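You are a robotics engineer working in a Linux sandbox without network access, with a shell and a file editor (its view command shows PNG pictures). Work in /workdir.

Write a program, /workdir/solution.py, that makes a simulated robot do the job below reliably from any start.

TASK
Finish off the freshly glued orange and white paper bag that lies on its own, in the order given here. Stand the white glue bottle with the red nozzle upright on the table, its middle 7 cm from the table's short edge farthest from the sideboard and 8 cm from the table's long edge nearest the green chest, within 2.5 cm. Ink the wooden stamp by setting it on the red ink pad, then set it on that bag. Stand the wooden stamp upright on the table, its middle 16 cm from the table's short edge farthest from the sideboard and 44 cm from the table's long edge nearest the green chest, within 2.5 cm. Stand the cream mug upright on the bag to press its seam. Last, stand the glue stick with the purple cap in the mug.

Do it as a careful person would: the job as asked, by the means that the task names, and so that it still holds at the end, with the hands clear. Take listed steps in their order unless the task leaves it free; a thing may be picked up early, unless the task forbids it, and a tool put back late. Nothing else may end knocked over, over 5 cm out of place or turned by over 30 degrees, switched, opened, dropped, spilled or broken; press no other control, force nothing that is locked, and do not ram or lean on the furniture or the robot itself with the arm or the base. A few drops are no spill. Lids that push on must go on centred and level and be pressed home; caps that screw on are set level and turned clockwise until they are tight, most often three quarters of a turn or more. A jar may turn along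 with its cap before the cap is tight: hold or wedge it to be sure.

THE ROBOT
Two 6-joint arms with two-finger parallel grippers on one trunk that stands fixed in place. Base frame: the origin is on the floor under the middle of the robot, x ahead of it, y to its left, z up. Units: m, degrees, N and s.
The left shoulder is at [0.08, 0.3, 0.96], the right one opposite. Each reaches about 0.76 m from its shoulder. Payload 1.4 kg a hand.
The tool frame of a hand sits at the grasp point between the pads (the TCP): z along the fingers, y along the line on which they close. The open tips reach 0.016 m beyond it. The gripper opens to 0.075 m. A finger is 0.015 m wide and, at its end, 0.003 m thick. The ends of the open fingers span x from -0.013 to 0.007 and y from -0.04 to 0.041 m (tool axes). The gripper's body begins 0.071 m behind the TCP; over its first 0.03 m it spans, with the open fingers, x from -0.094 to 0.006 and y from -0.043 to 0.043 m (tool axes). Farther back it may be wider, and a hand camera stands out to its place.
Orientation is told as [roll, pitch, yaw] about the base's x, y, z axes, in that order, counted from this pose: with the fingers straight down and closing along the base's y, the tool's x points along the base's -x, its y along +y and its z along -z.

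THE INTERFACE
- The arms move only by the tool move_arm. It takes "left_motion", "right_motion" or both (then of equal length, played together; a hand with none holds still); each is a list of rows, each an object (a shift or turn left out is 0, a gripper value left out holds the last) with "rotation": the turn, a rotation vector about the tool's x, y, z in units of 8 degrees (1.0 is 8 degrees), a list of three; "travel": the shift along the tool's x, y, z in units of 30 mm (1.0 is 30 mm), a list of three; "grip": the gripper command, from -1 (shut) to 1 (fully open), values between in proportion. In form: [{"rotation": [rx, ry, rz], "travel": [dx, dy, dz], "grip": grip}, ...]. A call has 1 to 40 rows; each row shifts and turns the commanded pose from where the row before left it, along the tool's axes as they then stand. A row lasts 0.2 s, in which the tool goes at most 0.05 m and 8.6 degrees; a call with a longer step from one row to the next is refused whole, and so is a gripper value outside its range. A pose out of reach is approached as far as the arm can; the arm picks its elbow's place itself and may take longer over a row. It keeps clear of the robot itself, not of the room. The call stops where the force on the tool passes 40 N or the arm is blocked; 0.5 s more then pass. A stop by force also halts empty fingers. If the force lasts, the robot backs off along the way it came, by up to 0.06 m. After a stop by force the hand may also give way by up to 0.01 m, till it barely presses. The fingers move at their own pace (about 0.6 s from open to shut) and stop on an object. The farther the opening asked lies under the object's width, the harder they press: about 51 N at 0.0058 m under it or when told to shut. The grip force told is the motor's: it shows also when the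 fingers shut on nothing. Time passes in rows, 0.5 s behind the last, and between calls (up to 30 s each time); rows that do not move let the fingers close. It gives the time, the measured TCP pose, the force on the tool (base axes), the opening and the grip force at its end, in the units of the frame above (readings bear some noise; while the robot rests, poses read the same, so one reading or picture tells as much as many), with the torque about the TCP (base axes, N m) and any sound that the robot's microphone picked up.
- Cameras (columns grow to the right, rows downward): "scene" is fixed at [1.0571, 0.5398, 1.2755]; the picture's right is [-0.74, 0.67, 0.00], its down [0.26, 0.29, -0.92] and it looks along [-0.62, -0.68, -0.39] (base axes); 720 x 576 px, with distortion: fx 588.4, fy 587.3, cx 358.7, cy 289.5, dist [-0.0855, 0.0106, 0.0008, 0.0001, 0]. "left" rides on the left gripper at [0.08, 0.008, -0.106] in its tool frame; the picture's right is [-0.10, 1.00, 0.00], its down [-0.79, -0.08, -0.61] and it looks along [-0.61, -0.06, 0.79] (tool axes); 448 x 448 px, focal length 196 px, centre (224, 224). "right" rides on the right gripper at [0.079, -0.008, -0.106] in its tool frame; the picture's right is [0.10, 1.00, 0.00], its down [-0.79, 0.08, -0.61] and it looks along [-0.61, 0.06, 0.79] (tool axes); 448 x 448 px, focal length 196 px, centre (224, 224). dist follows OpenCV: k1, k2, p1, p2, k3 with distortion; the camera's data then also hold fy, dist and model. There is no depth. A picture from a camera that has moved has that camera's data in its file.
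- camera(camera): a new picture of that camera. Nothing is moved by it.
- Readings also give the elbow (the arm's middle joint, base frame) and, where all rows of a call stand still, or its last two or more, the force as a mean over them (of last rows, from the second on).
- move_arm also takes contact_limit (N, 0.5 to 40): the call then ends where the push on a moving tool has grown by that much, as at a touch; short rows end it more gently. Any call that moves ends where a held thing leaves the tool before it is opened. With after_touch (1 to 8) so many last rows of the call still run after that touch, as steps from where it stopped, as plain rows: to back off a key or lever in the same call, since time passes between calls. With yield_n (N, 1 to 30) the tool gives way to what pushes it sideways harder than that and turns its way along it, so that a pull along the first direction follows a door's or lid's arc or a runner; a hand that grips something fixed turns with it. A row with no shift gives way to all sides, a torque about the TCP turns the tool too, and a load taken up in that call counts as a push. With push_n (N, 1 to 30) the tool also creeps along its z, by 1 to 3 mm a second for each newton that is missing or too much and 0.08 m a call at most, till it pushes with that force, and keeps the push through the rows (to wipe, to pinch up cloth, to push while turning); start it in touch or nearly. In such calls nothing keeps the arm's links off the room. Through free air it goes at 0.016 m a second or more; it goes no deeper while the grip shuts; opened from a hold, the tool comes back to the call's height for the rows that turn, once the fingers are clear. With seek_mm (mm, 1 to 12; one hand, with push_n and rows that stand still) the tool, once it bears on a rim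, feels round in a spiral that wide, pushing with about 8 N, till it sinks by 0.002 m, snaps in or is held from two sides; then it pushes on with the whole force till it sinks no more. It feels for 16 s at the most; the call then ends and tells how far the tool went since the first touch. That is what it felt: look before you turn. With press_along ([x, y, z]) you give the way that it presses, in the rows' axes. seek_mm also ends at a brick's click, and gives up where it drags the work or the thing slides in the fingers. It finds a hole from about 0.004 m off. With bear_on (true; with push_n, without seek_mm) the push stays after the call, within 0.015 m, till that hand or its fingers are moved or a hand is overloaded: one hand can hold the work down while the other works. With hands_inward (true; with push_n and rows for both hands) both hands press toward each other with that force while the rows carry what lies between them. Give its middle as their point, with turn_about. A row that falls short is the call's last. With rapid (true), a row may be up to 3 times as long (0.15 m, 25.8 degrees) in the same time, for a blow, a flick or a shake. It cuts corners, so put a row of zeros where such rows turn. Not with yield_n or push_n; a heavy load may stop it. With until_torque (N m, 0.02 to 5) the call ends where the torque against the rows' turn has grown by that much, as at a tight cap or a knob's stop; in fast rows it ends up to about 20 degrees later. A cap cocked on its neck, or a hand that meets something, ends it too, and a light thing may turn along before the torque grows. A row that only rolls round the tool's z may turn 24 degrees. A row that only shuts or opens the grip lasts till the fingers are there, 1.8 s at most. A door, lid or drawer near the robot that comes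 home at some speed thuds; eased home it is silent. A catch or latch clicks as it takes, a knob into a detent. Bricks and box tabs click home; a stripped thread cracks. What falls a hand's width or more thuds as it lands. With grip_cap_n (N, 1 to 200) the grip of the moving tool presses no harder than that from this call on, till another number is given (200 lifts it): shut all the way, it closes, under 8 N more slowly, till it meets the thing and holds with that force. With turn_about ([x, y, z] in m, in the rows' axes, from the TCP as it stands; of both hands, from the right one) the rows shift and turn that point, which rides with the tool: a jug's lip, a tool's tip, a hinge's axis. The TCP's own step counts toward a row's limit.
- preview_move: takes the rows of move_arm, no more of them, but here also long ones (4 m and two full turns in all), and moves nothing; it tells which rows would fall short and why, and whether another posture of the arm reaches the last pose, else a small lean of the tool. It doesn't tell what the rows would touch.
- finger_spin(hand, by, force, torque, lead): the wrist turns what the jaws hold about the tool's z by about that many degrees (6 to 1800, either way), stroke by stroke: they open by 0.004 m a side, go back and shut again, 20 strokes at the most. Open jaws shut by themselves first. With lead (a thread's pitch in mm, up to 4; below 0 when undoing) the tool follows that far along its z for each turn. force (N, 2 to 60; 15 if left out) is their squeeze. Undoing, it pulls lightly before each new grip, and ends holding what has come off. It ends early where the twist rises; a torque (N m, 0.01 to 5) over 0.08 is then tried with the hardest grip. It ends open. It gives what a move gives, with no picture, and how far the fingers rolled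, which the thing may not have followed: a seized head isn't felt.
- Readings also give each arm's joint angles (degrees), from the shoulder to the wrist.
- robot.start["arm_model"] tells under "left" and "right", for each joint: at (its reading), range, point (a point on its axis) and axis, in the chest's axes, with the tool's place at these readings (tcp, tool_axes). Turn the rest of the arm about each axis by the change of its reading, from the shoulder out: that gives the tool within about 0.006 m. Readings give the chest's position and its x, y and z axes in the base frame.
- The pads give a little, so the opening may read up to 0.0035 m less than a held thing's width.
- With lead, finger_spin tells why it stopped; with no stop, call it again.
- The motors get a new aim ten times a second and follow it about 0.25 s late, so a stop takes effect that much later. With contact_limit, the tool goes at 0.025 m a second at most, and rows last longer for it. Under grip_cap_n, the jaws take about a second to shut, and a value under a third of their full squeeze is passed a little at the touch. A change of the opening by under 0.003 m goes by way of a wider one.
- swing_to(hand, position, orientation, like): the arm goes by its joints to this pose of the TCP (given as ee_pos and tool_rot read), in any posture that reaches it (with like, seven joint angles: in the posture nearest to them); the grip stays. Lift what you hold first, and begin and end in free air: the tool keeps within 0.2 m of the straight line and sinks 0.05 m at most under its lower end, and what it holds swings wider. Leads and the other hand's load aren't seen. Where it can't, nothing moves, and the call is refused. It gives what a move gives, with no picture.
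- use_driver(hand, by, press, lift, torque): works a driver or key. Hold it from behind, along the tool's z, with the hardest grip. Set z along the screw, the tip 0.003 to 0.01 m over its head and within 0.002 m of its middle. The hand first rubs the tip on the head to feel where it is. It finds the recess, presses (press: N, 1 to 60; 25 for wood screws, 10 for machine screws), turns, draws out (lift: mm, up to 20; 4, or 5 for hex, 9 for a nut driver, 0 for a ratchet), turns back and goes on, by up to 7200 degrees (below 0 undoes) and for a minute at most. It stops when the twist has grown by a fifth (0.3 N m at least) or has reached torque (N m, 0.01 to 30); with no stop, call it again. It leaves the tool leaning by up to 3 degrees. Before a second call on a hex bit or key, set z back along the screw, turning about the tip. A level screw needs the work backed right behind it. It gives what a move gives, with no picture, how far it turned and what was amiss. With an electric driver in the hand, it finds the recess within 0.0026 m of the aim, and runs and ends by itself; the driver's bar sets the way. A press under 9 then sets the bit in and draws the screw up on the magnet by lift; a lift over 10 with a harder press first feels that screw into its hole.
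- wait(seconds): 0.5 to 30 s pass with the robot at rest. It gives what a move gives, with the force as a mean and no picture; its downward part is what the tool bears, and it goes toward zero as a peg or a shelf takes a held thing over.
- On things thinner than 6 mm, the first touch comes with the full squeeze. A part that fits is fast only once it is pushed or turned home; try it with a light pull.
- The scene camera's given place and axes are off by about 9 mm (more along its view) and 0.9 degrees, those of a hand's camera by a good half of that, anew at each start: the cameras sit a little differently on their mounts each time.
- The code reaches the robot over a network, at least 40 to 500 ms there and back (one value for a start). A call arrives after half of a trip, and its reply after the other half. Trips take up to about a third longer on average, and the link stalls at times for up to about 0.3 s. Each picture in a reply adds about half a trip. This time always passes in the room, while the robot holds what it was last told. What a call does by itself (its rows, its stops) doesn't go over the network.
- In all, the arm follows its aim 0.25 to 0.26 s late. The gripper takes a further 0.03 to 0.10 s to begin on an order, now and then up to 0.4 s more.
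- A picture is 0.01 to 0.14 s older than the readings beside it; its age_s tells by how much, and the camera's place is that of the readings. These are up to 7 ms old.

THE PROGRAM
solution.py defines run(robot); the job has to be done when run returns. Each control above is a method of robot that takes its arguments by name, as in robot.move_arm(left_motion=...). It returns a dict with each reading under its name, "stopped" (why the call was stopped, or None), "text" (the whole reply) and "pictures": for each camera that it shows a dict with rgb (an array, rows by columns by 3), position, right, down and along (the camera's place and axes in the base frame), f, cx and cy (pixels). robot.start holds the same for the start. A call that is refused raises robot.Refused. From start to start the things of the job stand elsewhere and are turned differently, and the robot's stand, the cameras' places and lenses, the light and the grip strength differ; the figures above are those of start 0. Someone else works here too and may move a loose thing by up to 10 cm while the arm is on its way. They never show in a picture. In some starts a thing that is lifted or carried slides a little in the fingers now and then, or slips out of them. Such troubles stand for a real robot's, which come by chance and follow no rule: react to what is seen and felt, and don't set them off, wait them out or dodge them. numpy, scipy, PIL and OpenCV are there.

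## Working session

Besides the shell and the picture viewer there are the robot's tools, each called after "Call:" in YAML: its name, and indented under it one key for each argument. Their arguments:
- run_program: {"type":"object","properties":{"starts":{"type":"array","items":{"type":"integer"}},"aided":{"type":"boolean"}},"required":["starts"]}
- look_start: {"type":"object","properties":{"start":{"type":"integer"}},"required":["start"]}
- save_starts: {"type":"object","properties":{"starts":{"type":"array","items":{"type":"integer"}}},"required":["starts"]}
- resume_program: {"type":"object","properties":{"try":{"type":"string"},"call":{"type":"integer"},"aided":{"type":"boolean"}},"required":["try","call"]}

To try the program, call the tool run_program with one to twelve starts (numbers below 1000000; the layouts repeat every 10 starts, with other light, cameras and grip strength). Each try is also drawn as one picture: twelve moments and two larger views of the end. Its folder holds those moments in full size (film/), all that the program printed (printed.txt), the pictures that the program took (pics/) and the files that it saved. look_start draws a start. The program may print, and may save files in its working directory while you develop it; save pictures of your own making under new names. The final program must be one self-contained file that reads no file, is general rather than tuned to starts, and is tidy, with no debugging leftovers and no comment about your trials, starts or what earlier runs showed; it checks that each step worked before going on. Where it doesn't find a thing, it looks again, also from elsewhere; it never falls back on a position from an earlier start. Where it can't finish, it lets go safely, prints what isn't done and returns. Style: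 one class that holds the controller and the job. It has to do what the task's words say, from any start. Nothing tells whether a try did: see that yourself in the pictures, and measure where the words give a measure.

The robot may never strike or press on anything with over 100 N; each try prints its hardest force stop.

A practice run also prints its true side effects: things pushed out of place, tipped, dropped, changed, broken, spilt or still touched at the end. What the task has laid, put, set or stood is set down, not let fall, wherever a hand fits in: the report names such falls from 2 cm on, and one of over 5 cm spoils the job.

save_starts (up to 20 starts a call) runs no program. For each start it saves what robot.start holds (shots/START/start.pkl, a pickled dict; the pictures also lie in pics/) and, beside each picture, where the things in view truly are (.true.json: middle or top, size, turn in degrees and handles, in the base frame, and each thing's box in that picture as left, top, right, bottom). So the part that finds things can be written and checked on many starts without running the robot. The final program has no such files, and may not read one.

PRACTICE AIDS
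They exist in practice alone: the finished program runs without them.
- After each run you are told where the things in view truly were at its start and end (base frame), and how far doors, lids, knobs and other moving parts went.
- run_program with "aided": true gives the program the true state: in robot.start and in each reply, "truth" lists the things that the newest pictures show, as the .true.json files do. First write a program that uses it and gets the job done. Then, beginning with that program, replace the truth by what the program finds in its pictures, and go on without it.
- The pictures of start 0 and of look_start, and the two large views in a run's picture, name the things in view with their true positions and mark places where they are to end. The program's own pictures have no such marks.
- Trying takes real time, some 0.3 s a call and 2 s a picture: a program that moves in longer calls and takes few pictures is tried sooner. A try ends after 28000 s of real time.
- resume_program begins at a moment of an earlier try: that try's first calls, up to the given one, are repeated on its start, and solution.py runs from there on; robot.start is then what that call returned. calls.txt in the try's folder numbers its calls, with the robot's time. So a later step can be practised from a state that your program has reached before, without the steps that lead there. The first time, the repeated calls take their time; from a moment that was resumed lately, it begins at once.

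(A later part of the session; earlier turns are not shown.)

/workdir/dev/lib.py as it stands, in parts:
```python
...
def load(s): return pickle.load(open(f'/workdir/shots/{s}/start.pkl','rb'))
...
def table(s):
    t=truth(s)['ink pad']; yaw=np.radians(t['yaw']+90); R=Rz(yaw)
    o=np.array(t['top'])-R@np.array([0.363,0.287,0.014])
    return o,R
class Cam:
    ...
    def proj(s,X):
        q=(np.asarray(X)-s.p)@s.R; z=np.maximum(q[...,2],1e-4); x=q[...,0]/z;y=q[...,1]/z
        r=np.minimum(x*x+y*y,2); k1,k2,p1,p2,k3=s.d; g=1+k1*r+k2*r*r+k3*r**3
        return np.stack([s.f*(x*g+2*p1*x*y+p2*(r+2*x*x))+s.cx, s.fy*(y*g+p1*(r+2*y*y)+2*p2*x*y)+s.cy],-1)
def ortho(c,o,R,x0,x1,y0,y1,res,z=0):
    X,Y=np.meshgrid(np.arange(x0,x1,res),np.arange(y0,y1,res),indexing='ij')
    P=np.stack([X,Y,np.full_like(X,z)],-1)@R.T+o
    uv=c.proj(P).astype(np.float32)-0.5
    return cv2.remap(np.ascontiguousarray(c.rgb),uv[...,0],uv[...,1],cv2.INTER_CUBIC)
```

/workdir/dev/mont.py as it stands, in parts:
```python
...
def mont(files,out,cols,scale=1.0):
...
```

```bash
cd /workdir
cat > dev/kin.py <<'E'
import numpy as np
from scipy.spatial.transform import Rotation as Rot
R0=np.diag([-1.,1,-1])
def rpy(a): return Rot.from_euler('xyz',a,degrees=True).as_matrix()@R0
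def arm_geometry(start,hand):
    m=start['arm_model'][hand]; k=[0,1,3,4,5,6]
    P=np.array(m['point'])[k]; A=np.array(m['axis'])[k]; q=np.radians(np.array(m['at'])[k]); s=np.sign(A[0,2])
    e=np.array([np.cos(s*q[0]),np.sin(s*q[0]),0]); fore=P[3]-P[2]
    W=P[4]+A[4]*((P[5]-P[4])@A[4])
    return dict(s=s,base=np.array([P[0,0],P[0,1],P[1,2]])+start['chest position'],out=(P[1]-P[0])@e,upper=np.linalg.norm(P[2]-P[1]),fore=np.linalg.norm(fore),
        bend=np.arctan2(fore@e,fore[2])-q[1]-q[2],wrist=np.linalg.norm(W-P[3]),tcp=np.array(m['tool_axes'])@(m['tcp']-W),range=np.radians(np.array(m['range'])[k]))
def fk(g,q):
    s=g['s']; psi=s*q[0]; e=np.array([np.cos(psi),np.sin(psi),0]); up=np.array([0,0,1.])
    d=lambda a:np.sin(a)*e+np.cos(a)*up
    phi=q[1]+q[2]+q[3]
    W=g['base']+g['out']*e+g['upper']*d(q[1])+g['fore']*d(q[1]+q[2]+g['bend'])+g['wrist']*d(phi)
    u=d(phi+np.pi/2); z=Rot.from_rotvec(u*s*(q[4]-np.pi/2)).apply(d(phi)); x=Rot.from_rotvec(z*s*q[5]).apply(u)
    R=np.stack([x,np.cross(z,x),z],1)
    return W+R@g['tcp'],R
def ik(g,p,R):
    s=g['s']; W=p-R@g['tcp']-g['base']; psi=np.arctan2(W[...,1],W[...,0]); c,sn=np.cos(psi),np.sin(psi)
    z=R[...,2]; x=R[...,0]; ze=z[...,0]*c+z[...,1]*sn; zn=-z[...,0]*sn+z[...,1]*c
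    phi=np.arctan2(ze,z[...,2])%(2*np.pi)
    q5=np.pi/2-s*np.arcsin(np.clip(zn,-1,1))
    u=np.stack([np.cos(phi)*c,np.cos(phi)*sn,-np.sin(phi)],-1)
    q6=s*np.arctan2((np.cross(u,x)*z).sum(-1),(u*x).sum(-1))
    r=np.hypot(W[...,0],W[...,1])-g['out']-g['wrist']*np.sin(phi); h=W[...,2]-g['wrist']*np.cos(phi)
    a,b=g['upper'],g['fore']; cb=(r*r+h*h-a*a-b*b)/(2*a*b); be=np.arccos(np.clip(cb,-1,1))
    q2=np.arctan2(r,h)-np.arctan2(b*np.sin(be),a+b*np.cos(be)); q3=be-g['bend']
    q=np.stack([s*psi,q2,q3,phi-q2-q3,q5,q6],-1)
    m=np.minimum(q-g['range'][:,0],g['range'][:,1]-q).min(-1)
    return q,np.minimum(m,np.where(cb<1,be,1-cb))
E
python3 - <<'E'
import sys; sys.path.insert(0,'dev')
from lib import *; from kin import *
log=pickle.load(open('runs/003_start7/log.pkl','rb'))
for s in (0,1,9):
  for h in('left','right'): print({k:np.round(v,4) for k,v in arm_geometry(load(s),h).items() if k!='range'})
for d in log[5:40:3]:
    h=d['tag']
    if h not in('left','right') or h+'_ee_pos' not in d: continue
    g=arm_geometry(log[0],h); q=np.radians(np.array(d[h+'_joint angles'])[[0,1,3,4,5,6]])
    p,R=fk(g,q); Rm=rpy(d[h+'_tool_rot'])
    print(h,np.round((p-d[h+'_ee_pos'])*1000,1),np.degrees(Rot.from_matrix(R@Rm.T).as_rotvec()).round(2),np.degrees(ik(g,np.array(d[h+'_ee_pos']),Rm)[0]-q).round(1))
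print([ (k) for k in log[6].keys()]); print([ (k) for k in log[5].keys()])
E
```

```text
{'s': np.float64(-1.0), 'base': array([0.0598, 0.3001, 0.9601]), 'out': np.float64(0.02), 'upper': np.float64(0.264), 'fore': np.float64(0.2523), 'bend': np.float64(-0.24), 'wrist': np.float64(0.074), 'tcp': array([ 0.0439, -0.    ,  0.1664])}
{'s': np.float64(1.0), 'base': array([ 0.0598, -0.2999,  0.9601]), 'out': np.float64(0.02), 'upper': np.float64(0.264), 'fore': np.float64(0.2522), 'bend': np.float64(-0.2402), 'wrist': np.float64(0.0741), 'tcp': array([ 4.400e-02, -1.000e-04,  1.663e-01])}
{'s': np.float64(-1.0), 'base': array([0.0597, 0.2999, 0.9599]), 'out': np.float64(0.02), 'upper': np.float64(0.2639), 'fore': np.float64(0.2522), 'bend': np.float64(-0.2403), 'wrist': np.float64(0.074), 'tcp': array([ 0.044 , -0.    ,  0.1663])}
{'s': np.float64(1.0), 'base': array([ 0.0597, -0.3001,  0.9599]), 'out': np.float64(0.02), 'upper': np.float64(0.264), 'fore': np.float64(0.2523), 'bend': np.float64(-0.2399), 'wrist': np.float64(0.0739), 'tcp': array([ 0.044 , -0.    ,  0.1663])}
{'s': np.float64(-1.0), 'base': array([0.06  , 0.3001, 0.9601]), 'out': np.float64(0.02), 'upper': np.float64(0.264), 'fore': np.float64(0.2523), 'bend': np.float64(-0.2401), 'wrist': np.float64(0.0741), 'tcp': array([ 0.044 , -0.    ,  0.1662])}
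{'s': np.float64(1.0), 'base': array([ 0.06  , -0.2999,  0.9601]), 'out': np.float64(0.02), 'upper': np.float64(0.264), 'fore': np.float64(0.2523), 'bend': np.float64(-0.2401), 'wrist': np.float64(0.074), 'tcp': array([ 0.044 , -0.    ,  0.1662])}
right [-0.4 -0.3 -0.2] [-0.04  0.07 -0.1 ] [ 0.   0.  -0.1 -0.  -0.  -0.1]
right [-0.4  0.2  0.2] [ 0.01 -0.04  0.05] [-0.1  0.1 -0.1  0.  -0.  -0. ]
right [-0.  -0.1 -0. ] [ 0.06 -0.04 -0.06] [ 0.   0.1 -0.1  0.1  0.  -0. ]
right [-0.5  0.1 -0. ] [-0.03  0.03 -0.06] [-0.   0.1 -0.1  0.  -0.1 -0.1]
right [-0.4  0.4  0.2] [-0.06  0.02  0.04] [-0.1  0.1 -0.  -0.  -0.1  0. ]
right [-0.6 -0.  -0.4] [ 0.02  0.06 -0.01] [ 0.   0.  -0.1  0.   0.  -0. ]
left [-0.4 -0.2  0.1] [ 0.   0.  -0.1] [-0.1  0.  -0.1  0.   0.   0. ]
left [-0.1 -0.2 -0. ] [-0.06 -0.07 -0.  ] [-0.   0.1 -0.1  0.1  0.  -0. ]
['stopped', 'text', 'taken', 'truth', 'pictures', 'tag', 'extra']
['stopped', 'text', 't', 'left_ee_pos', 'left_tool_rot', 'left_force', 'left_mean force', 'left_ft_torque', 'left_grip_width', 'left_finger_force', 'left_joint angles', 'left_elbow', 'right_ee_pos', 'right_tool_rot', 'right_force', 'right_mean force', 'right_ft_torque', 'right_grip_width', 'right_finger_force', 'right_joint angles', 'right_elbow', 'chest position', 'chest axes', 'truth', 'pictures', 'tag', 'extra']
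```

```bash
cd /workdir; python3 - <<'E'
import sys; sys.path.insert(0,'dev')
from lib import *; from mont import mont
res=0.0015
out=[]
for s in range(20):
    st=load(s); o,R=table(s); cam=Cam(st['pictures']['scene'])
    im=cv2.GaussianBlur(ortho(cam,o,R,0.0,0.7,0.0,0.5,res).astype(np.float32),(0,0),1)
    L=im.sum(-1)+15; c=(im[...,0]-im[...,1])/L
    m=(L<260)&(L>25)&(abs(c)<.25); m=cv2.erode(m.astype(np.uint8),np.ones((7,7)))
    c=(c-cv2.GaussianBlur(c*m,(0,0),10)/(cv2.GaussianBlur(m*1.,(0,0),10)+1e-6))*m
    F=np.abs(np.fft.fft2(c,(2048,2048))); f=np.fft.fftfreq(2048,res)
    A=F[:400][:,np.r_[-20:20]]; A[:50]=0; i,j=np.unravel_index(A.argmax(),A.shape)
    B=F[np.r_[-20:20]][:,:400]; B[:,:50]=0; k,l=np.unravel_index(B.argmax(),B.shape)
    out.append((1000/f[i],np.degrees((j-20)/i),1000/f[l],np.degrees((k-20)/l)))
print(np.round(out,2)); print(np.median(out,0))
im=cv2.imread('shots/3/pics/000_right.png')[0:180,150:400]
cv2.imwrite('dev/a.png',cv2.resize(np.clip(im*2.0,0,255).astype(np.uint8),None,fx=4,fy=4,interpolation=cv2.INTER_CUBIC))
E
```

```text
[[19.57  1.09 39.9   0.74]
 [19.57  1.09 38.89 -0.73]
 [20.48  0.38 41.51  0.77]
 [19.95  1.12 40.42  0.  ]
 [19.69  0.   40.96  0.  ]
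 [19.32  1.08 39.9   0.74]
 [19.82  1.85 39.9  -0.74]
 [19.32  2.16 38.89 -0.73]
 [19.95  0.37 39.9   0.  ]
 [19.57  1.09 39.38  0.  ]
 [19.82  0.37 39.9   0.  ]
 [19.08  1.42 37.93  0.71]
 [20.21  1.51 39.9   0.  ]
 [19.82  1.11 39.38  0.73]
 [19.2   0.   37.46  0.7 ]
 [20.34  0.   40.42  0.75]
 [20.9   1.17 40.96  0.  ]
 [19.08  0.71 38.4   0.  ]
 [19.57  0.73 39.9  -0.74]
 [20.08  0.75 40.42  0.  ]]
[19.75583127  1.08793813 39.8961039   0.        ]
```

View /workdir/dev/a.png

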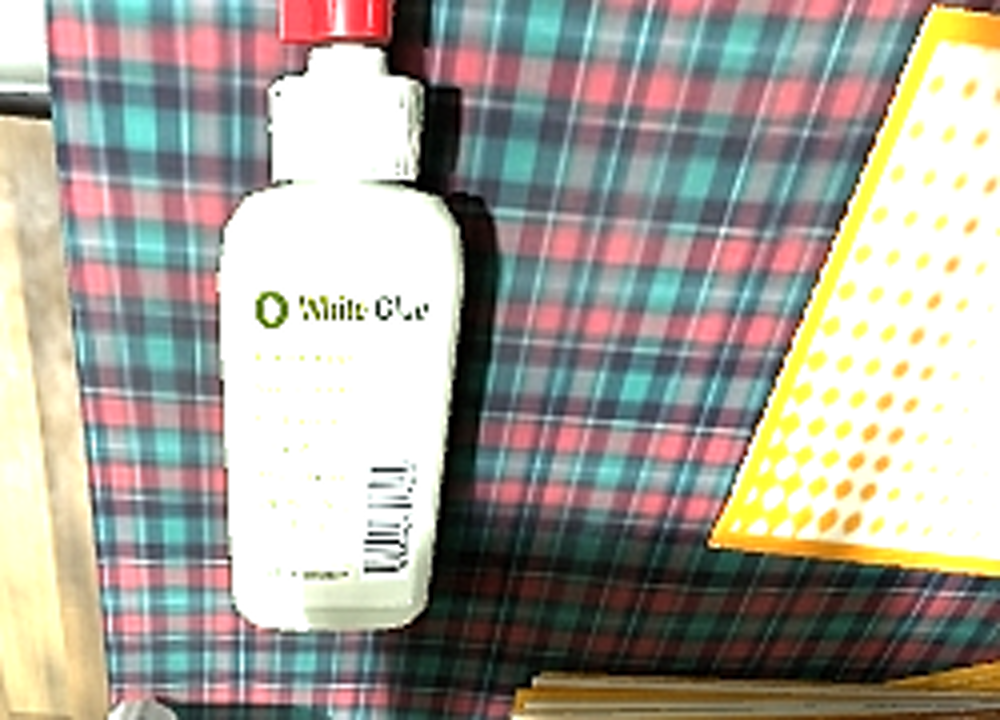

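```bash
cd /workdir; cat > dev/explore_tail.py <<'E'
import pickle
def run(robot):
    log=[]
    def keep(tag,r,pics):
        d={k:v for k,v in r.items() if k!='pictures'}
        d['pictures']={c:dict(p) for c,p in pics.items()}
        d['tag']=tag
        log.append(d); return r
    S={'r':keep('start',robot.start,robot.start['pictures'])}
    G={h:arm_geometry(robot.start,h) for h in('left','right')}
    def go(h,p,R,grip=None,scene=False):
        r=S['r']; q,m=ik(G[h],p,R)
        if m<0.03: print('skip',p,np.degrees(q).round()); return
        p0,Ra=np.array(r[h+'_ee_pos']),rpy(r[h+'_tool_rot']); rv=Rot.from_matrix(Ra.T@R).as_rotvec()
        n=int(max(np.linalg.norm(p-p0)/0.03,np.degrees(np.linalg.norm(rv))/7,1))+1
        rows=[]
        for i in range(n):
            Ri=Ra@Rot.from_rotvec(rv*i/n).as_matrix()
            row={'travel':list(Ri.T@(p-p0)/n/0.03),'rotation':list(np.degrees(rv)/n/8)}
            if grip is not None: row['grip']=grip
            rows.append(row)
        r=S['r']=robot.move_arm(**{h+'_motion':rows+[{}]*(4 if grip is not None else 1)})
        e=np.array(r[h+'_ee_pos'])-p; er=np.degrees(Rot.from_matrix(rpy(r[h+'_tool_rot'])@R.T).as_rotvec())
        print(h,round(r['t'],1),p,'err',np.round(e*1000,1),np.round(er,1),r[h+'_force'],r[h+'_joint angles'],r['stopped'],r[h+'_grip_width'])
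        pics=dict(robot.camera(camera=h)['pictures'])
        if scene: pics.update(robot.camera(camera='scene')['pictures'])
        keep(h,r,pics)
    for p,a in [((.36,-.25,.92),(0,0,0)),((.36,-.25,.86),(0,0,0)),((.33,-.15,.86),(0,0,0)),((.33,-.15,.86),(0,0,45)),((.33,-.15,.86),(0,0,90)),((.36,-.1,.9),(0,-20,30)),((.36,-.1,.88),(0,10,30)),((.36,-.1,.9),(30,0,30)),((.36,-.1,.9),(-30,0,30)),
        ((.45,-.1,.92),(0,-20,0)),((.55,-.1,.92),(0,-30,10)),((.65,-.1,.92),(0,-45,15)),((.68,-.12,.87),(0,-50,15)),((.70,-.12,.86),(0,-55,35)),((.68,-.2,.94),(0,-50,0)),((.66,-.25,.92),(0,-40,0)),((.55,-.2,.96),(0,-30,0)),((.5,-.25,.92),(0,-10,0)),((.45,-.1,.98),(0,-15,0)),((.45,-.15,1.1),(0,-25,0))]:
        go('right',np.array(p),rpy(a))
    go('right',np.array([.36,-.05,.84]),rpy([0,-10,20]),scene=True)
    for g in (0,-1,1): go('right',np.array([.36,-.05,.84]),rpy([0,-10,20]),grip=g)
    go('right',np.array([.36,-.15,.95]),rpy([0,0,0]))
    go('right',np.array([.3,-.45,.95]),rpy([0,0,0]))
    for p,a in [((.4,.2,.95),(0,0,0)),((.35,.05,.9),(0,0,-40)),((.45,.0,.92),(0,-20,-30)),((.55,.05,.92),(0,-30,-20)),((.65,.05,.9),(0,-45,-20)),((.68,.05,.88),(0,-52,-20)),((.65,-.05,.92),(0,-50,-30)),((.5,-.1,.95),(0,-35,-45)),((.4,.0,.9),(0,-15,-30))]:
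        go('left',np.array(p),rpy(a))
    for g in (1,0,-1,1): go('left',np.array([.33,-.02,.83]),rpy([0,-10,-30]),grip=g,scene=g==1)
    pickle.dump(log,open('log.pkl','wb'))
E
cat dev/kin.py dev/explore_tail.py > solution.py
```

```text
(no output)
```

Call:
run_program:
  starts: [7,16]

```text
start 7: the program ran to its end; ended at 112 s after 75 calls; force stops 0; side effects: none; picture: runs/004_start7/film.png
truly, at the start (base frame, m): glue bottle middle [0.353, -0.238, 0.765], turned -87.0 degrees; rubber stamp middle [0.704, 0.064, 0.789], turned 0.0 degrees; ink pad top [0.603, -0.023, 0.764], turned -90.0 degrees; folded bag blank middle [0.329, -0.047, 0.751], its own corners [[0.298, 0.037, 0.751], [0.295, -0.112, 0.751], [0.28, -0.125, 0.751], [0.284, 0.038, 0.751]], 49% lying open; mug middle [0.689, -0.252, 0.797], turned 162.0 degrees; glue stick middle [0.49, -0.283, 0.798], turned -23.0 degrees; pressed-flat bag blank middle [0.372, 0.299, 0.754], its own corners [[0.467, 0.281, 0.754], [0.348, 0.393, 0.754], [0.277, 0.317, 0.754], [0.397, 0.206, 0.754]], 100% lying open; printed sheet middle [0.38, 0.256, 0.752], its own corners [[0.283, 0.377, 0.752], [0.252, 0.17, 0.752], [0.477, 0.136, 0.752], [0.508, 0.343, 0.751]], 100% lying open; printed sheet middle [0.376, 0.252, 0.753], its own corners [[0.276, 0.371, 0.753], [0.25, 0.162, 0.753], [0.476, 0.134, 0.753], [0.502, 0.343, 0.753]], 100% lying open; printed sheet middle [0.375, 0.254, 0.753], its own corners [[0.276, 0.372, 0.753], [0.248, 0.164, 0.753], [0.474, 0.135, 0.752], [0.502, 0.343, 0.752]], 100% lying open; printed sheet middle [0.378, 0.251, 0.752], its own corners [[0.277, 0.369, 0.752], [0.253, 0.16, 0.752], [0.479, 0.134, 0.752], [0.503, 0.343, 0.752]], 100%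 lying open; drink sachet middle [0.441, 0.414, 0.798], turned -91.0 degrees; printed sheet middle [0.369, 0.244, 0.75], its own corners [[0.264, 0.358, 0.75], [0.247, 0.149, 0.75], [0.474, 0.131, 0.75], [0.491, 0.34, 0.75]], 100% lying open; drink sachet middle [0.44, 0.412, 0.789], turned -94.0 degrees; plain sheet middle [0.363, 0.433, 0.808], its own corners [[0.238, 0.411, 0.797], [0.427, 0.322, 0.811], [0.489, 0.455, 0.799], [0.299, 0.544, 0.812]], 100% lying open; pressed-flat bag blank middle [0.42, 0.206, 0.761], its own corners [[0.324, 0.213, 0.763], [0.455, 0.117, 0.762], [0.516, 0.2, 0.757], [0.385, 0.296, 0.758]], 100% lying open
truly, at the end (base frame, m): glue bottle middle [0.353, -0.238, 0.765], turned -87.0 degrees; rubber stamp middle [0.704, 0.064, 0.789], turned 0.0 degrees; ink pad top [0.603, -0.023, 0.764], turned -90.0 degrees; folded bag blank middle [0.329, -0.047, 0.751], its own corners [[0.298, 0.037, 0.751], [0.295, -0.112, 0.751], [0.28, -0.125, 0.751], [0.284, 0.038, 0.751]], 49% lying open; mug middle [0.689, -0.252, 0.797], turned 162.0 degrees; glue stick middle [0.49, -0.283, 0.798], turned -23.0 degrees; pressed-flat waffle bag middle [0.475, -0.064, 0.751], its own corners [[0.403, 0.0, 0.751], [0.447, -0.156, 0.751], [0.547, -0.128, 0.751], [0.502, 0.029, 0.751]], 100% lying open; pressed-flat bag blank middle [0.363, 0.144, 0.753], its own corners [[0.292, 0.079, 0.751], [0.452, 0.108, 0.753], [0.433, 0.209, 0.754], [0.273, 0.18, 0.754]], 100% lying open; pressed-flat bag blank middle [0.363, 0.145, 0.754], its own corners [[0.29, 0.081, 0.752], [0.451, 0.107, 0.754], [0.435, 0.208, 0.754], [0.274, 0.182, 0.755]], 100% lying open; pressed-flat waffle bag middle [0.478, -0.063, 0.752], its own corners [[0.408, 0.002, 0.752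], [0.449, -0.155, 0.752], [0.549, -0.129, 0.752], [0.507, 0.028, 0.752]], 100% lying open; pressed-flat waffle bag middle [0.471, -0.084, 0.753], its own corners [[0.417, -0.004, 0.753], [0.421, -0.167, 0.753], [0.524, -0.164, 0.752], [0.52, -0.001, 0.753]], 100% lying open; pressed-flat waffle bag middle [0.472, -0.086, 0.754], its own corners [[0.418, -0.006, 0.754], [0.423, -0.169, 0.754], [0.526, -0.166, 0.754], [0.521, -0.003, 0.754]], 100% lying open; pressed-flat waffle bag middle [0.476, -0.086, 0.756], its own corners [[0.419, -0.008, 0.756], [0.43, -0.17, 0.756], [0.532, -0.164, 0.756], [0.522, -0.001, 0.756]], 100% lying open; pressed-flat waffle bag middle [0.474, -0.089, 0.755], its own corners [[0.419, -0.01, 0.755], [0.426, -0.173, 0.755], [0.529, -0.169, 0.755], [0.522, -0.006, 0.755]], 100% lying open; pressed-flat waffle bag middle [0.478, -0.089, 0.757], its own corners [[0.42, -0.012, 0.758], [0.434, -0.174, 0.757], [0.536, -0.165, 0.757], [0.522, -0.003, 0.757]], 100% lying open; pressed-flat waffle bag middle [0.481, -0.084, 0.759], its own corners [[0.42, -0.009, 0.759], [0.439, -0.171, 0.759], [0.541, -0.16, 0.758], [0.523, 0.002, 0.759]], 100% lying open
truly, parts that move: glue nozzle turns from 0 (shut) to 180 (open) degrees: -0 at the start, -0 to -0 on the way, -0 at the end
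0751
skip [ 0.45 -0.15  1.1 ] [23. 32. 34. 91. 99. 21.]
right 59.1 [ 0.36 -0.05  0.84] err [ 5.7 -0.8  7. ] [ 0.  -0.7 -1.1] [0.0, -0.2, 1.7] [38.7, 31.8, 0.0, 93.6, 44.6, 93.8, 19.4] None 0.0751
right 62.9 [ 0.36 -0.05  0.84] err [-1.7 -0.5 -2.8] [-0.3  0.2  0.2] [0.6, -0.3, 1.4] [39.3, 32.3, 0.0, 95.2, 43.4, 93.4, 18.8] None 0.0381
right 65.9 [ 0.36 -0.05  0.84] err [-2.  -0.5 -3.2] [-0.2  0.3  0.2] [-0.2, -0.4, 0.6] [39.2, 32.3, 0.0, 95.3, 43.4, 93.2, 18.8] None 0.0
right 68.9 [ 0.36 -0.05  0.84] err [-2.1 -0.3 -3.8] [-0.2  0.2  0.1] [-0.1, -0.8, -1.0] [39.3, 32.3, 0.0, 95.5, 43.1, 93.3, 18.9] None 0.0751
right 72.1 [ 0.36 -0.15  0.95] err [-2.5 -2.3 -2.1] [-0.5  0.6  0.9] [-4.3, -3.1, -3.4] [23.6, 23.1, 0.0, 84.2, 73.5, 90.2, 22.7] None 0.0751
right 76.3 [ 0.3  -0.45  0.95] err [-3.   3.9 -1.4] [ 0.2 -0.3 -0.9] [-2.8, 1.6, -1.6] [-27.8, 10.0, 0.0, 100.8, 69.0, 89.7, -26.9] None 0.0751
left 79.3 [0.4  0.2  0.95] err [-0.8  3.1  2.2] [-0.2 -0.5 -0.1] [-5.0, 2.0, -1.5] [14.2, 27.2, 0.0, 77.0, 75.3, 89.9, 14.1] None 0.0751
left 82.5 [0.35 0.05 0.9 ] err [-1.8 -2.2  2.7] [0.  0.4 0.3] [-3.6, 3.6, -0.6] [41.0, 36.7, 0.0, 73.7, 69.9, 89.8, 1.2] None 0.0751
left 85.3 [0.45 0.   0.92] err [-0.2 -1.3  0.1] [-0.1  0.3 -0.9] [-6.1, 3.4, -1.3] [37.9, 43.2, 0.0, 58.6, 58.5, 92.2, 6.6] None 0.0751
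left 88.2 [0.55 0.05 0.92] err [-1.9  1.8  0.2] [ 0.1 -0.   0.1] [-4.9, 2.4, -1.0] [27.6, 47.5, 0.0, 53.6, 49.2, 94.0, 6.7] None 0.0751
left 91.0 [0.65 0.05 0.9 ] err [ 3.4 -1.7  0.7] [ 0.3 -0.3  0.7] [-8.7, 4.2, -1.4] [23.6, 62.3, 0.0, 37.2, 35.3, 93.3, 2.8] None 0.0751
left 93.3 [0.68 0.05 0.88] err [-1.6  0.9 -8.9] [0.2 0.7 0.1] [6.0, -3.0, -0.3] [22.3, 63.2, 0.0, 45.9, 19.7, 91.8, 1.6] None 0.0751
skip [ 0.65 -0.05  0.92] [31. 74. 14. 42. 91.  0.]
skip [ 0.5  -0.1   0.95] [42. 66. 14. 65. 88. -2.]
left 97.2 [0.4 0.  0.9] err [ 1.5  0.9 -5.6] [ 0.1 -0.2 -0.3] [2.4, -2.1, -0.8] [41.3, 38.3, 0.0, 72.1, 54.7, 93.0, 10.5] None 0.0751
left 100.6 [ 0.33 -0.02  0.83] err [2.8 0.7 6.8] [-0.5 -0.2 -0.5] [2.3, -2.2, 0.1] [48.8, 38.0, 0.0, 85.8, 46.2, 93.0, 18.1] None 0.0751
left 104.5 [ 0.33 -0.02  0.83] err [-0.7 -0.1  3.5] [-0.2 -0.2  0.1] [1.7, -0.9, 1.2] [49.3, 38.1, 0.0, 86.5, 45.7, 93.3, 19.1] None 0.0381
left 107.5 [ 0.33 -0.02  0.83] err [-1.2  0.  -0.1] [-0.  -0.1  0.3] [-2.8, 2.9, 0.9] [49.3, 38.4, 0.0, 86.8, 45.2, 93.3, 19.3] None 0.0
left 110.5 [ 0.33 -0.02  0.83] err [-0.8  0.3 -1.4] [0.2 0.1 0.3] [-2.2, 1.8, 0.8] [49.3, 38.8, 0.0, 86.5, 45.4, 93.4, 19.3] None 0.0747

start 16: the program ran to its end; ended at 90 s after 75 calls; force stops 0; side effects: none; picture: runs/004_start16/film.png
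truly, at the start (base frame, m): glue bottle middle [0.353, -0.238, 0.765], turned -87.0 degrees; rubber stamp middle [0.66, 0.063, 0.789], turned 0.0 degrees; ink pad top [0.603, -0.023, 0.764], turned -90.0 degrees; folded bag blank middle [0.329, -0.047, 0.751], its own corners [[0.298, 0.037, 0.751], [0.295, -0.112, 0.751], [0.28, -0.125, 0.751], [0.284, 0.038, 0.751]], 49% lying open; mug middle [0.726, -0.254, 0.797], turned -40.0 degrees; glue stick middle [0.496, -0.281, 0.798], turned -143.0 degrees; pressed-flat bag blank middle [0.372, 0.299, 0.754], its own corners [[0.467, 0.281, 0.754], [0.348, 0.393, 0.754], [0.277, 0.317, 0.754], [0.397, 0.206, 0.754]], 100% lying open; printed sheet middle [0.38, 0.256, 0.752], its own corners [[0.283, 0.377, 0.752], [0.252, 0.17, 0.752], [0.477, 0.136, 0.752], [0.508, 0.343, 0.751]], 100% lying open; printed sheet middle [0.376, 0.252, 0.753], its own corners [[0.276, 0.371, 0.753], [0.25, 0.162, 0.753], [0.476, 0.134, 0.753], [0.502, 0.343, 0.753]], 100% lying open; printed sheet middle [0.375, 0.254, 0.753], its own corners [[0.276, 0.372, 0.753], [0.248, 0.164, 0.753], [0.474, 0.135, 0.752], [0.502, 0.343, 0.752]], 100% lying open; printed sheet middle [0.378, 0.251, 0.752], its own corners [[0.277, 0.369, 0.752], [0.253, 0.16, 0.752], [0.479, 0.134, 0.752], [0.503, 0.343, 0.752]], 100% lying open; printed sheet middle [0.38, 0.248, 0.751], its own corners [[0.282, 0.368, 0.751], [0.252, 0.16, 0.751], [0.478, 0.129, 0.751], [0.508, 0.337, 0.751]], 100% lying open; drink sachet middle [0.441, 0.414, 0.798], turned -91.0 degrees; printed sheet middle [0.369, 0.244, 0.75], its own corners [[0.264, 0.358, 0.75], [0.247, 0.149, 0.75], [0.474, 0.131, 0.75], [0.491, 0.34, 0.75]], 100% lying open; drink sachet middle [0.44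, 0.412, 0.789], turned -94.0 degrees; plain sheet middle [0.363, 0.433, 0.808], its own corners [[0.238, 0.411, 0.797], [0.427, 0.322, 0.811], [0.489, 0.455, 0.799], [0.299, 0.544, 0.812]], 100% lying open
truly, at the end (base frame, m): glue bottle middle [0.353, -0.238, 0.765], turned -87.0 degrees; rubber stamp middle [0.66, 0.063, 0.789], turned 0.0 degrees; ink pad top [0.603, -0.023, 0.764], turned -90.0 degrees; folded bag blank middle [0.329, -0.047, 0.751], its own corners [[0.298, 0.037, 0.751], [0.295, -0.112, 0.751], [0.28, -0.125, 0.751], [0.284, 0.038, 0.751]], 49% lying open; mug middle [0.726, -0.254, 0.797], turned -40.0 degrees; glue stick middle [0.496, -0.281, 0.798], turned -143.0 degrees; pressed-flat waffle bag middle [0.475, -0.064, 0.751], its own corners [[0.403, 0.0, 0.751], [0.447, -0.156, 0.751], [0.547, -0.128, 0.751], [0.502, 0.029, 0.751]], 100% lying open; pressed-flat waffle bag middle [0.478, -0.063, 0.752], its own corners [[0.408, 0.002, 0.752], [0.449, -0.155, 0.752], [0.549, -0.129, 0.752], [0.507, 0.028, 0.752]], 100% lying open; pressed-flat waffle bag middle [0.471, -0.084, 0.753], its own corners [[0.417, -0.004, 0.753], [0.421, -0.167, 0.753], [0.524, -0.164, 0.752], [0.52, -0.001, 0.753]], 100% lying open; pressed-flat waffle bag middle [0.472, -0.086, 0.754], its own corners [[0.418, -0.006, 0.754], [0.423, -0.169, 0.754], [0.526, -0.166, 0.754], [0.521, -0.003, 0.754]], 100% lying open; pressed-flat waffle bag middle [0.476, -0.086, 0.756], its own corners [[0.419, -0.008, 0.756], [0.43, -0.17, 0.756], [0.532, -0.164, 0.756], [0.522, -0.001, 0.756]], 100% lying open; pressed-flat waffle bag middle [0.474, -0.089, 0.755], its own corners [[0.419, -0.01, 0.755], [0.426, -0.173, 0.755], [0.529, -0.169, 0.755], [0.522, -0.006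, 0.755]], 100% lying open; pressed-flat waffle bag middle [0.478, -0.089, 0.757], its own corners [[0.42, -0.012, 0.758], [0.434, -0.174, 0.757], [0.536, -0.165, 0.757], [0.522, -0.003, 0.757]], 100% lying open; pressed-flat waffle bag middle [0.481, -0.084, 0.759], its own corners [[0.42, -0.009, 0.759], [0.439, -0.171, 0.759], [0.541, -0.16, 0.758], [0.523, 0.002, 0.759]], 100% lying open; pressed-flat bag blank middle [0.363, 0.144, 0.753], its own corners [[0.292, 0.079, 0.751], [0.452, 0.108, 0.753], [0.433, 0.209, 0.754], [0.273, 0.18, 0.754]], 100% lying open; pressed-flat bag blank middle [0.363, 0.145, 0.754], its own corners [[0.29, 0.081, 0.752], [0.451, 0.107, 0.754], [0.435, 0.208, 0.754], [0.274, 0.182, 0.755]], 100% lying open
truly, parts that move: glue nozzle turns from 0 (shut) to 180 (open) degrees: -0 at the start, -0 to -0 on the way, -0 at the end
.8, 25.5] None 0.075
skip [ 0.45 -0.15  1.1 ] [23. 32. 34. 91. 99. 21.]
right 47.8 [ 0.36 -0.05  0.84] err [5.3 2.1 6.7] [ 0.5 -1.7 -1. ] [-1.3, -1.4, 0.7] [39.1, 31.1, 0.0, 94.7, 43.1, 94.1, 19.7] None 0.075
right 50.7 [ 0.36 -0.05  0.84] err [ 0.5 -0.2  0.1] [-0.3 -0.1 -0.2] [-1.8, 0.1, 1.6] [39.2, 32.1, 0.0, 94.8, 43.7, 93.6, 19.0] None 0.0379
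right 53.0 [ 0.36 -0.05  0.84] err [-1.1 -0.5 -0.5] [-0.1  0.5  0.2] [-2.0, -1.5, 0.1] [39.1, 32.2, 0.0, 94.7, 44.0, 93.0, 18.6] None 0.0
right 55.6 [ 0.36 -0.05  0.84] err [-0.8 -0.1 -0.6] [-0.1  0.4  0.3] [0.3, -1.0, -0.2] [39.1, 32.2, 0.0, 94.7, 43.9, 93.1, 18.6] None 0.0748
right 57.9 [ 0.36 -0.15  0.95] err [ 0.2 -1.  -8.8] [-0.6  0.6  0.4] [2.4, -0.3, -1.0] [23.6, 24.0, 0.0, 84.4, 72.5, 90.3, 23.2] None 0.0748
right 61.5 [ 0.3  -0.45  0.95] err [-2.7 -1.7  2.1] [ 0.2 -0.5 -0.3] [-2.4, 1.3, -1.9] [-28.6, 10.4, 0.0, 99.5, 69.8, 89.5, -28.3] None 0.0748
left 64.0 [0.4  0.2  0.95] err [-1.9  1.4  2.3] [-0.3 -0.6 -0.2] [-0.5, -0.4, 0.4] [14.4, 27.0, 0.0, 77.3, 75.1, 89.8, 14.2] None 0.075
left 66.5 [0.35 0.05 0.9 ] err [ 1.8 -1.7 -0.3] [0.2 0.6 0.7] [-5.1, 4.4, -0.7] [40.5, 37.6, 0.0, 72.9, 70.1, 89.8, 1.2] None 0.075
left 68.8 [0.45 0.   0.92] err [-2.7 -2.4  1. ] [-0.2  0.1 -1.2] [-4.9, 3.7, -2.0] [38.1, 42.6, 0.0, 59.5, 58.1, 92.2, 6.6] None 0.075
left 71.0 [0.55 0.05 0.92] err [ 0.2  3.7 -0.1] [ 0.2 -0.1  0.6] [-6.8, 2.8, -1.3] [27.4, 47.7, 0.0, 53.2, 49.4, 94.1, 6.8] None 0.075
left 73.1 [0.65 0.05 0.9 ] err [ 1.6 -0.8  4.1] [-0.2 -0.6  0.2] [0.3, -1.2, 0.7] [23.5, 60.6, 0.0, 40.0, 33.9, 92.6, 2.6] None 0.075
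left 74.9 [0.68 0.05 0.88] err [-0.9  0.8 -2. ] [-0.   0.2  0. ] [4.6, -3.0, 2.5] [22.3, 62.6, 0.0, 45.9, 19.8, 91.7, 1.5] None 0.075
skip [ 0.65 -0.05  0.92] [31. 74. 14. 42. 91.  1.]
skip [ 0.5  -0.1   0.95] [42. 66. 14. 65. 88. -2.]
left 78.3 [0.4 0.  0.9] err [  0.    0.4 -10. ] [ 0.9  0.5 -0.4] [1.3, 0.2, -0.7] [41.5, 39.4, 0.0, 71.2, 55.6, 93.1, 10.7] None 0.075
left 81.1 [ 0.33 -0.02  0.83] err [2.5 0.1 4.1] [-0.4  0.  -0.1] [4.2, -3.2, 0.4] [48.8, 38.4, 0.0, 85.8, 45.9, 92.9, 18.6] None 0.075
left 83.9 [ 0.33 -0.02  0.83] err [ 0.2 -1.9  2.6] [-0.5 -0.2  0.2] [1.8, -0.9, 1.6] [49.3, 38.5, 0.0, 86.1, 45.5, 93.2, 19.2] None 0.0379
left 86.4 [ 0.33 -0.02  0.83] err [-0.4 -1.2  1.4] [-0.2 -0.2  0.2] [1.7, -0.3, 0.2] [49.3, 38.5, 0.0, 86.4, 45.4, 93.3, 19.2] None 0.0
left 88.8 [ 0.33 -0.02  0.83] err [0.  0.1 1.2] [-0.  -0.1  0.1] [0.4, 0.7, 0.9] [49.2, 38.5, 0.0, 86.4, 45.5, 93.3, 19.0] None 0.0745
```

```bash
cd /workdir; python3 - <<'E'
import sys; sys.path.insert(0,'dev')
from lib import *; from mont import mont
log=pickle.load(open('runs/004_start7/log.pkl','rb'))
ims=[]
for i in (3,5,9,10,11,12,13,16,18,22,30,32):
    d=log[i]; im=d['pictures'][d['tag']]['rgb'][...,::-1].copy(); cv2.putText(im,str(i),(5,440),0,1,(0,255,255),2); ims.append(im)
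mont(ims,'dev/a.png',4,0.85)
E
```

```text
(no output)
```

View /workdir/dev/a.png

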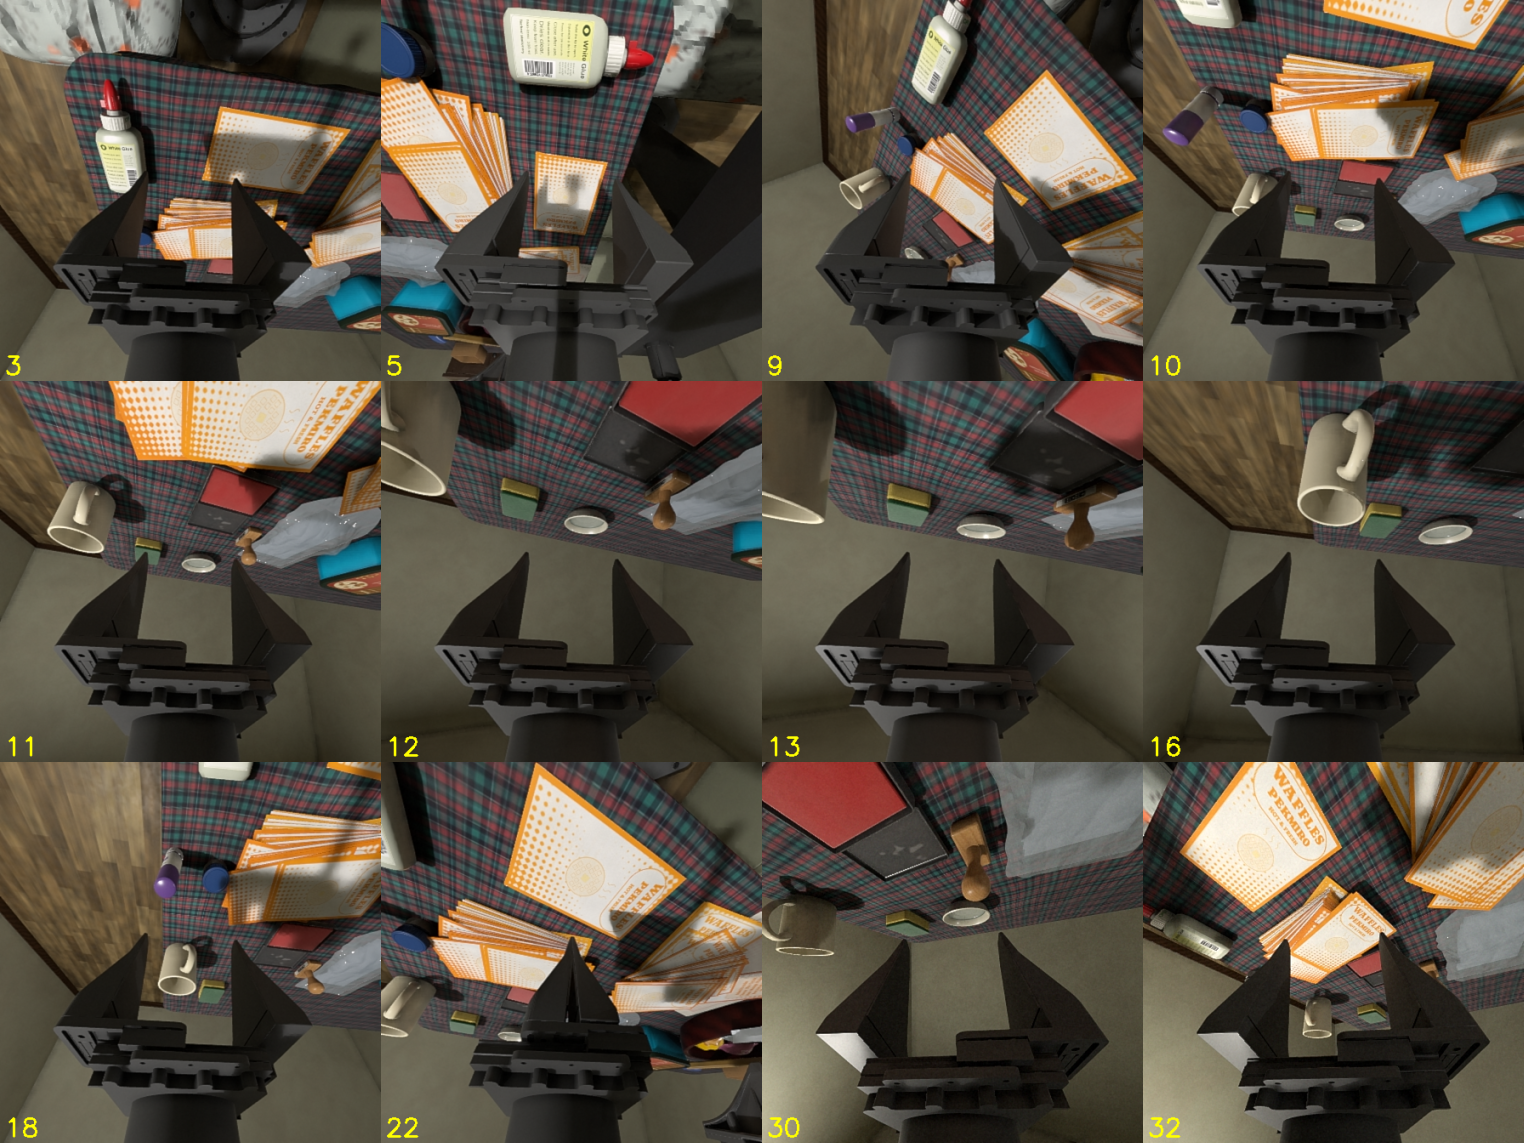

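```bash
cd /workdir; python3 - <<'E'
import sys; sys.path.insert(0,'dev')
from lib import *; from mont import mont
res=0.001
ims=[]
for s in (10,9):
    st=load(s); o,R=table(s); cam=Cam(st['pictures']['scene'])
    im0=ortho(cam,o,R,0.0,0.75,0.0,0.6,res); im=cv2.GaussianBlur(im0.astype(np.float32),(0,0),1)
    L=im.sum(-1)+15; m=(L<260)&(L>25)&(abs((im[...,0]-im[...,1])/L)<.25); m=cv2.erode(m.astype(np.uint8),np.ones((7,7)))
    for name,c in (('rg',(im[...,0]-im[...,1])/L),('L',np.log(L)),('b',(im[...,0]+im[...,1]-2*im[...,2])/L)):
        c=(c-cv2.GaussianBlur(c*m,(0,0),25)/(cv2.GaussianBlur(m*1.,(0,0),25)+1e-6))*m
        F=np.abs(np.fft.fft2(c,(2048,2048)))/m.sum(); f=np.fft.fftfreq(2048,res)
        for ax,A in (('x',F[:400][:,np.r_[-12:12]].max(1)),('y',F[np.r_[-12:12]][:,:400].max(0))):
            pk=[i for i in range(15,395) if A[i]==A[i-6:i+7].max()]; pk=sorted(pk,key=lambda i:-A[i])[:6]
            print(s,name,ax,[(round(float(1000/f[i]),1),round(float(A[i]),4)) for i in pk])
    ims.append(np.clip(im0[...,::-1]*2.,0,255).astype(np.uint8))
mont(ims,'dev/a.png',2,1.2)
E
```

```text
10 rg x [(19.9, 0.012), (40.2, 0.0106), (29.3, 0.0062), (53.9, 0.006), (15.1, 0.0043), (14.0, 0.004)]
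10 rg y [(39.4, 0.0111), (51.2, 0.0067), (19.9, 0.0063), (30.6, 0.006), (93.1, 0.0043), (23.8, 0.0032)]
10 L x [(107.8, 0.0476), (40.2, 0.0322), (53.9, 0.0319), (27.7, 0.0256), (24.4, 0.0249), (20.1, 0.0233)]
10 L y [(60.2, 0.0397), (102.4, 0.0362), (42.7, 0.0302), (30.6, 0.0188), (23.5, 0.017), (13.9, 0.0154)]
10 b x [(46.5, 0.0143), (66.1, 0.0118), (26.9, 0.0088), (19.7, 0.0082), (22.5, 0.0076), (14.0, 0.0061)]
10 b y [(48.8, 0.0108), (89.0, 0.0085), (37.9, 0.008), (19.9, 0.0072), (26.6, 0.0042), (13.3, 0.0038)]
9 rg x [(19.5, 0.0183), (39.4, 0.0134), (13.0, 0.0055), (28.4, 0.0049), (68.3, 0.0047), (16.3, 0.0043)]
9 rg y [(39.4, 0.0128), (19.7, 0.0039), (29.3, 0.0038), (25.0, 0.0021), (22.3, 0.002), (17.4, 0.0018)]
9 L x [(64.0, 0.0341), (89.0, 0.0328), (38.6, 0.0301), (50.0, 0.0276), (25.0, 0.0172), (28.1, 0.0165)]
9 L y [(120.5, 0.0253), (75.9, 0.0203), (52.5, 0.0198), (38.6, 0.0179), (13.1, 0.014), (27.7, 0.0135)]
9 b x [(39.4, 0.0173), (19.7, 0.0161), (68.3, 0.0109), (53.9, 0.0105), (102.4, 0.0093), (34.1, 0.0091)]
9 b y [(39.4, 0.0105), (64.0, 0.0072), (19.7, 0.0041), (28.4, 0.0036), (25.3, 0.003), (22.5, 0.0029)]
```

View /workdir/dev/a.png

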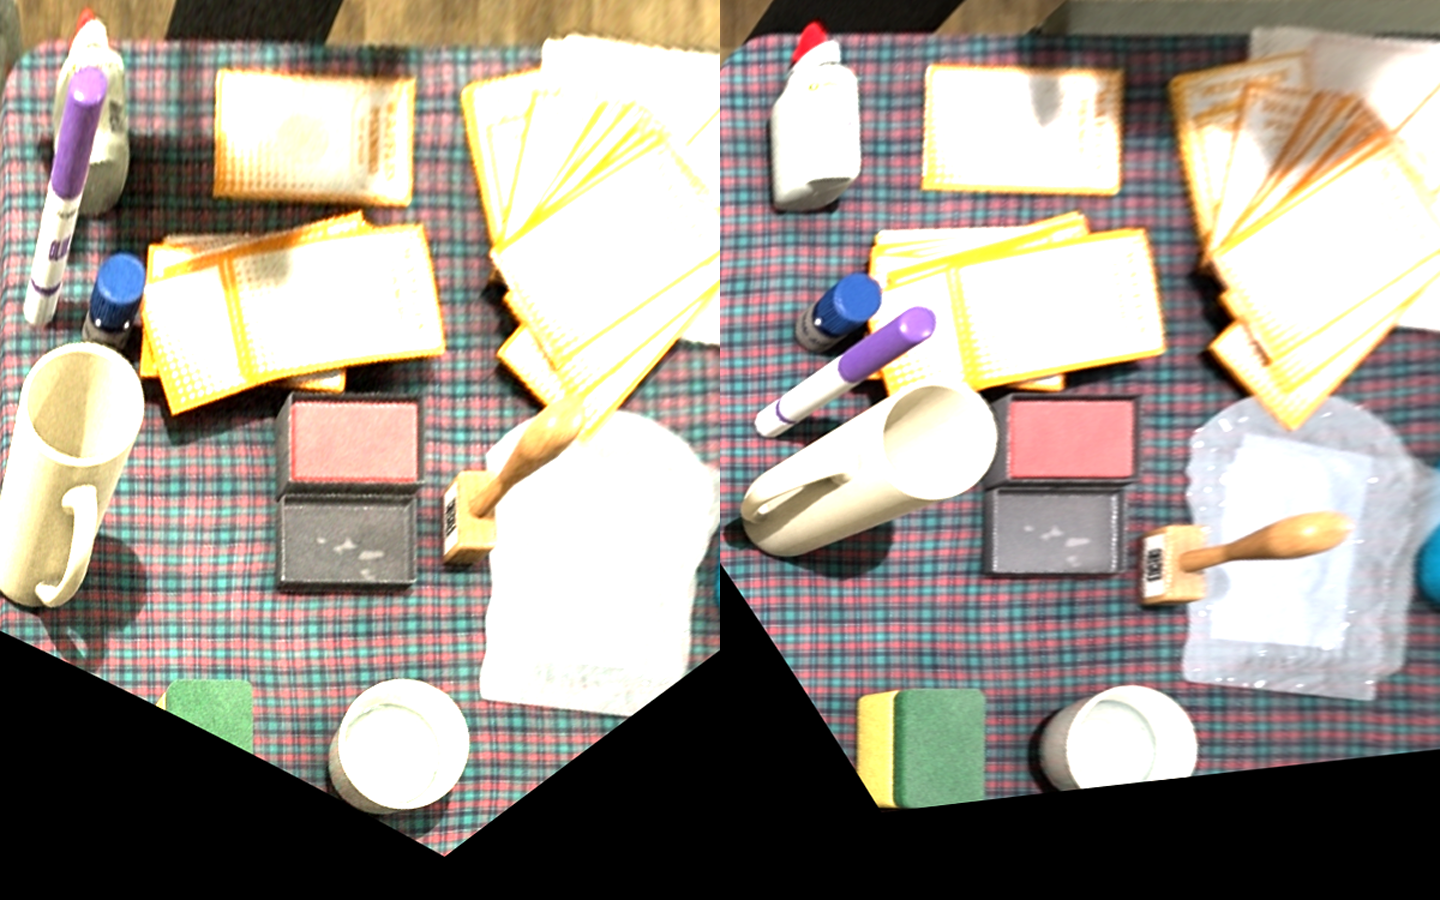

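```bash
cd /workdir; python3 - <<'E'
import sys; sys.path.insert(0,'dev')
from lib import *; from mont import mont
log=pickle.load(open('runs/004_start7/log.pkl','rb'))
ims=[]
for i in (12,21):
    d=log[i]; im=d['pictures'][d['tag']]['rgb'][...,::-1]
    im=(255*(im/255.)**0.55).astype(np.uint8)[170:448,40:400]
    im=cv2.resize(im,None,fx=2.1,fy=2.1,interpolation=cv2.INTER_CUBIC)
    for u in range(50,400,50): cv2.putText(im,str(u),(int((u-40)*2.1),12),0,.4,(0,255,255)); cv2.line(im,(int((u-40)*2.1),0),(int((u-40)*2.1),20),(0,255,255))
    for v in range(200,448,50): cv2.putText(im,str(v),(0,int((v-170)*2.1)),0,.4,(0,255,255)); cv2.line(im,(0,int((v-170)*2.1)),(20,int((v-170)*2.1)),(0,255,255))
    ims.append(im)
from kin import *
for s,h,box in ((5,'right',(150,90,360,300)),(11,'left',(250,50,440,240))):
    st=load(s); c=Cam(st['pictures']['scene']); im=(255*(c.rgb/255.)**0.6).astype(np.uint8)[box[1]:box[3],box[0]:box[2],::-1]
    k=2.8; im=cv2.resize(im,None,fx=k,fy=k,interpolation=cv2.INTER_CUBIC)
    p=np.array(st[h+'_ee_pos']); R=rpy(st[h+'_tool_rot'])
    P=lambda x:tuple(np.int32((c.proj(p+R@np.array(x))-box[:2])*k).tolist())
    for z in np.arange(0,-.25,-.05): cv2.line(im,P((.1,0,z)),P((-.15,0,z)),(0,255,0))
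    for x in np.arange(.1,-.16,-.05): cv2.line(im,P((x,0,0)),P((x,0,-.2)),(0,255,0))
    cv2.circle(im,P((0,0,0)),4,(0,0,255))
    ims.append(im)
mont(ims,'dev/a.png',2)
E
```

```text
(no output)
```

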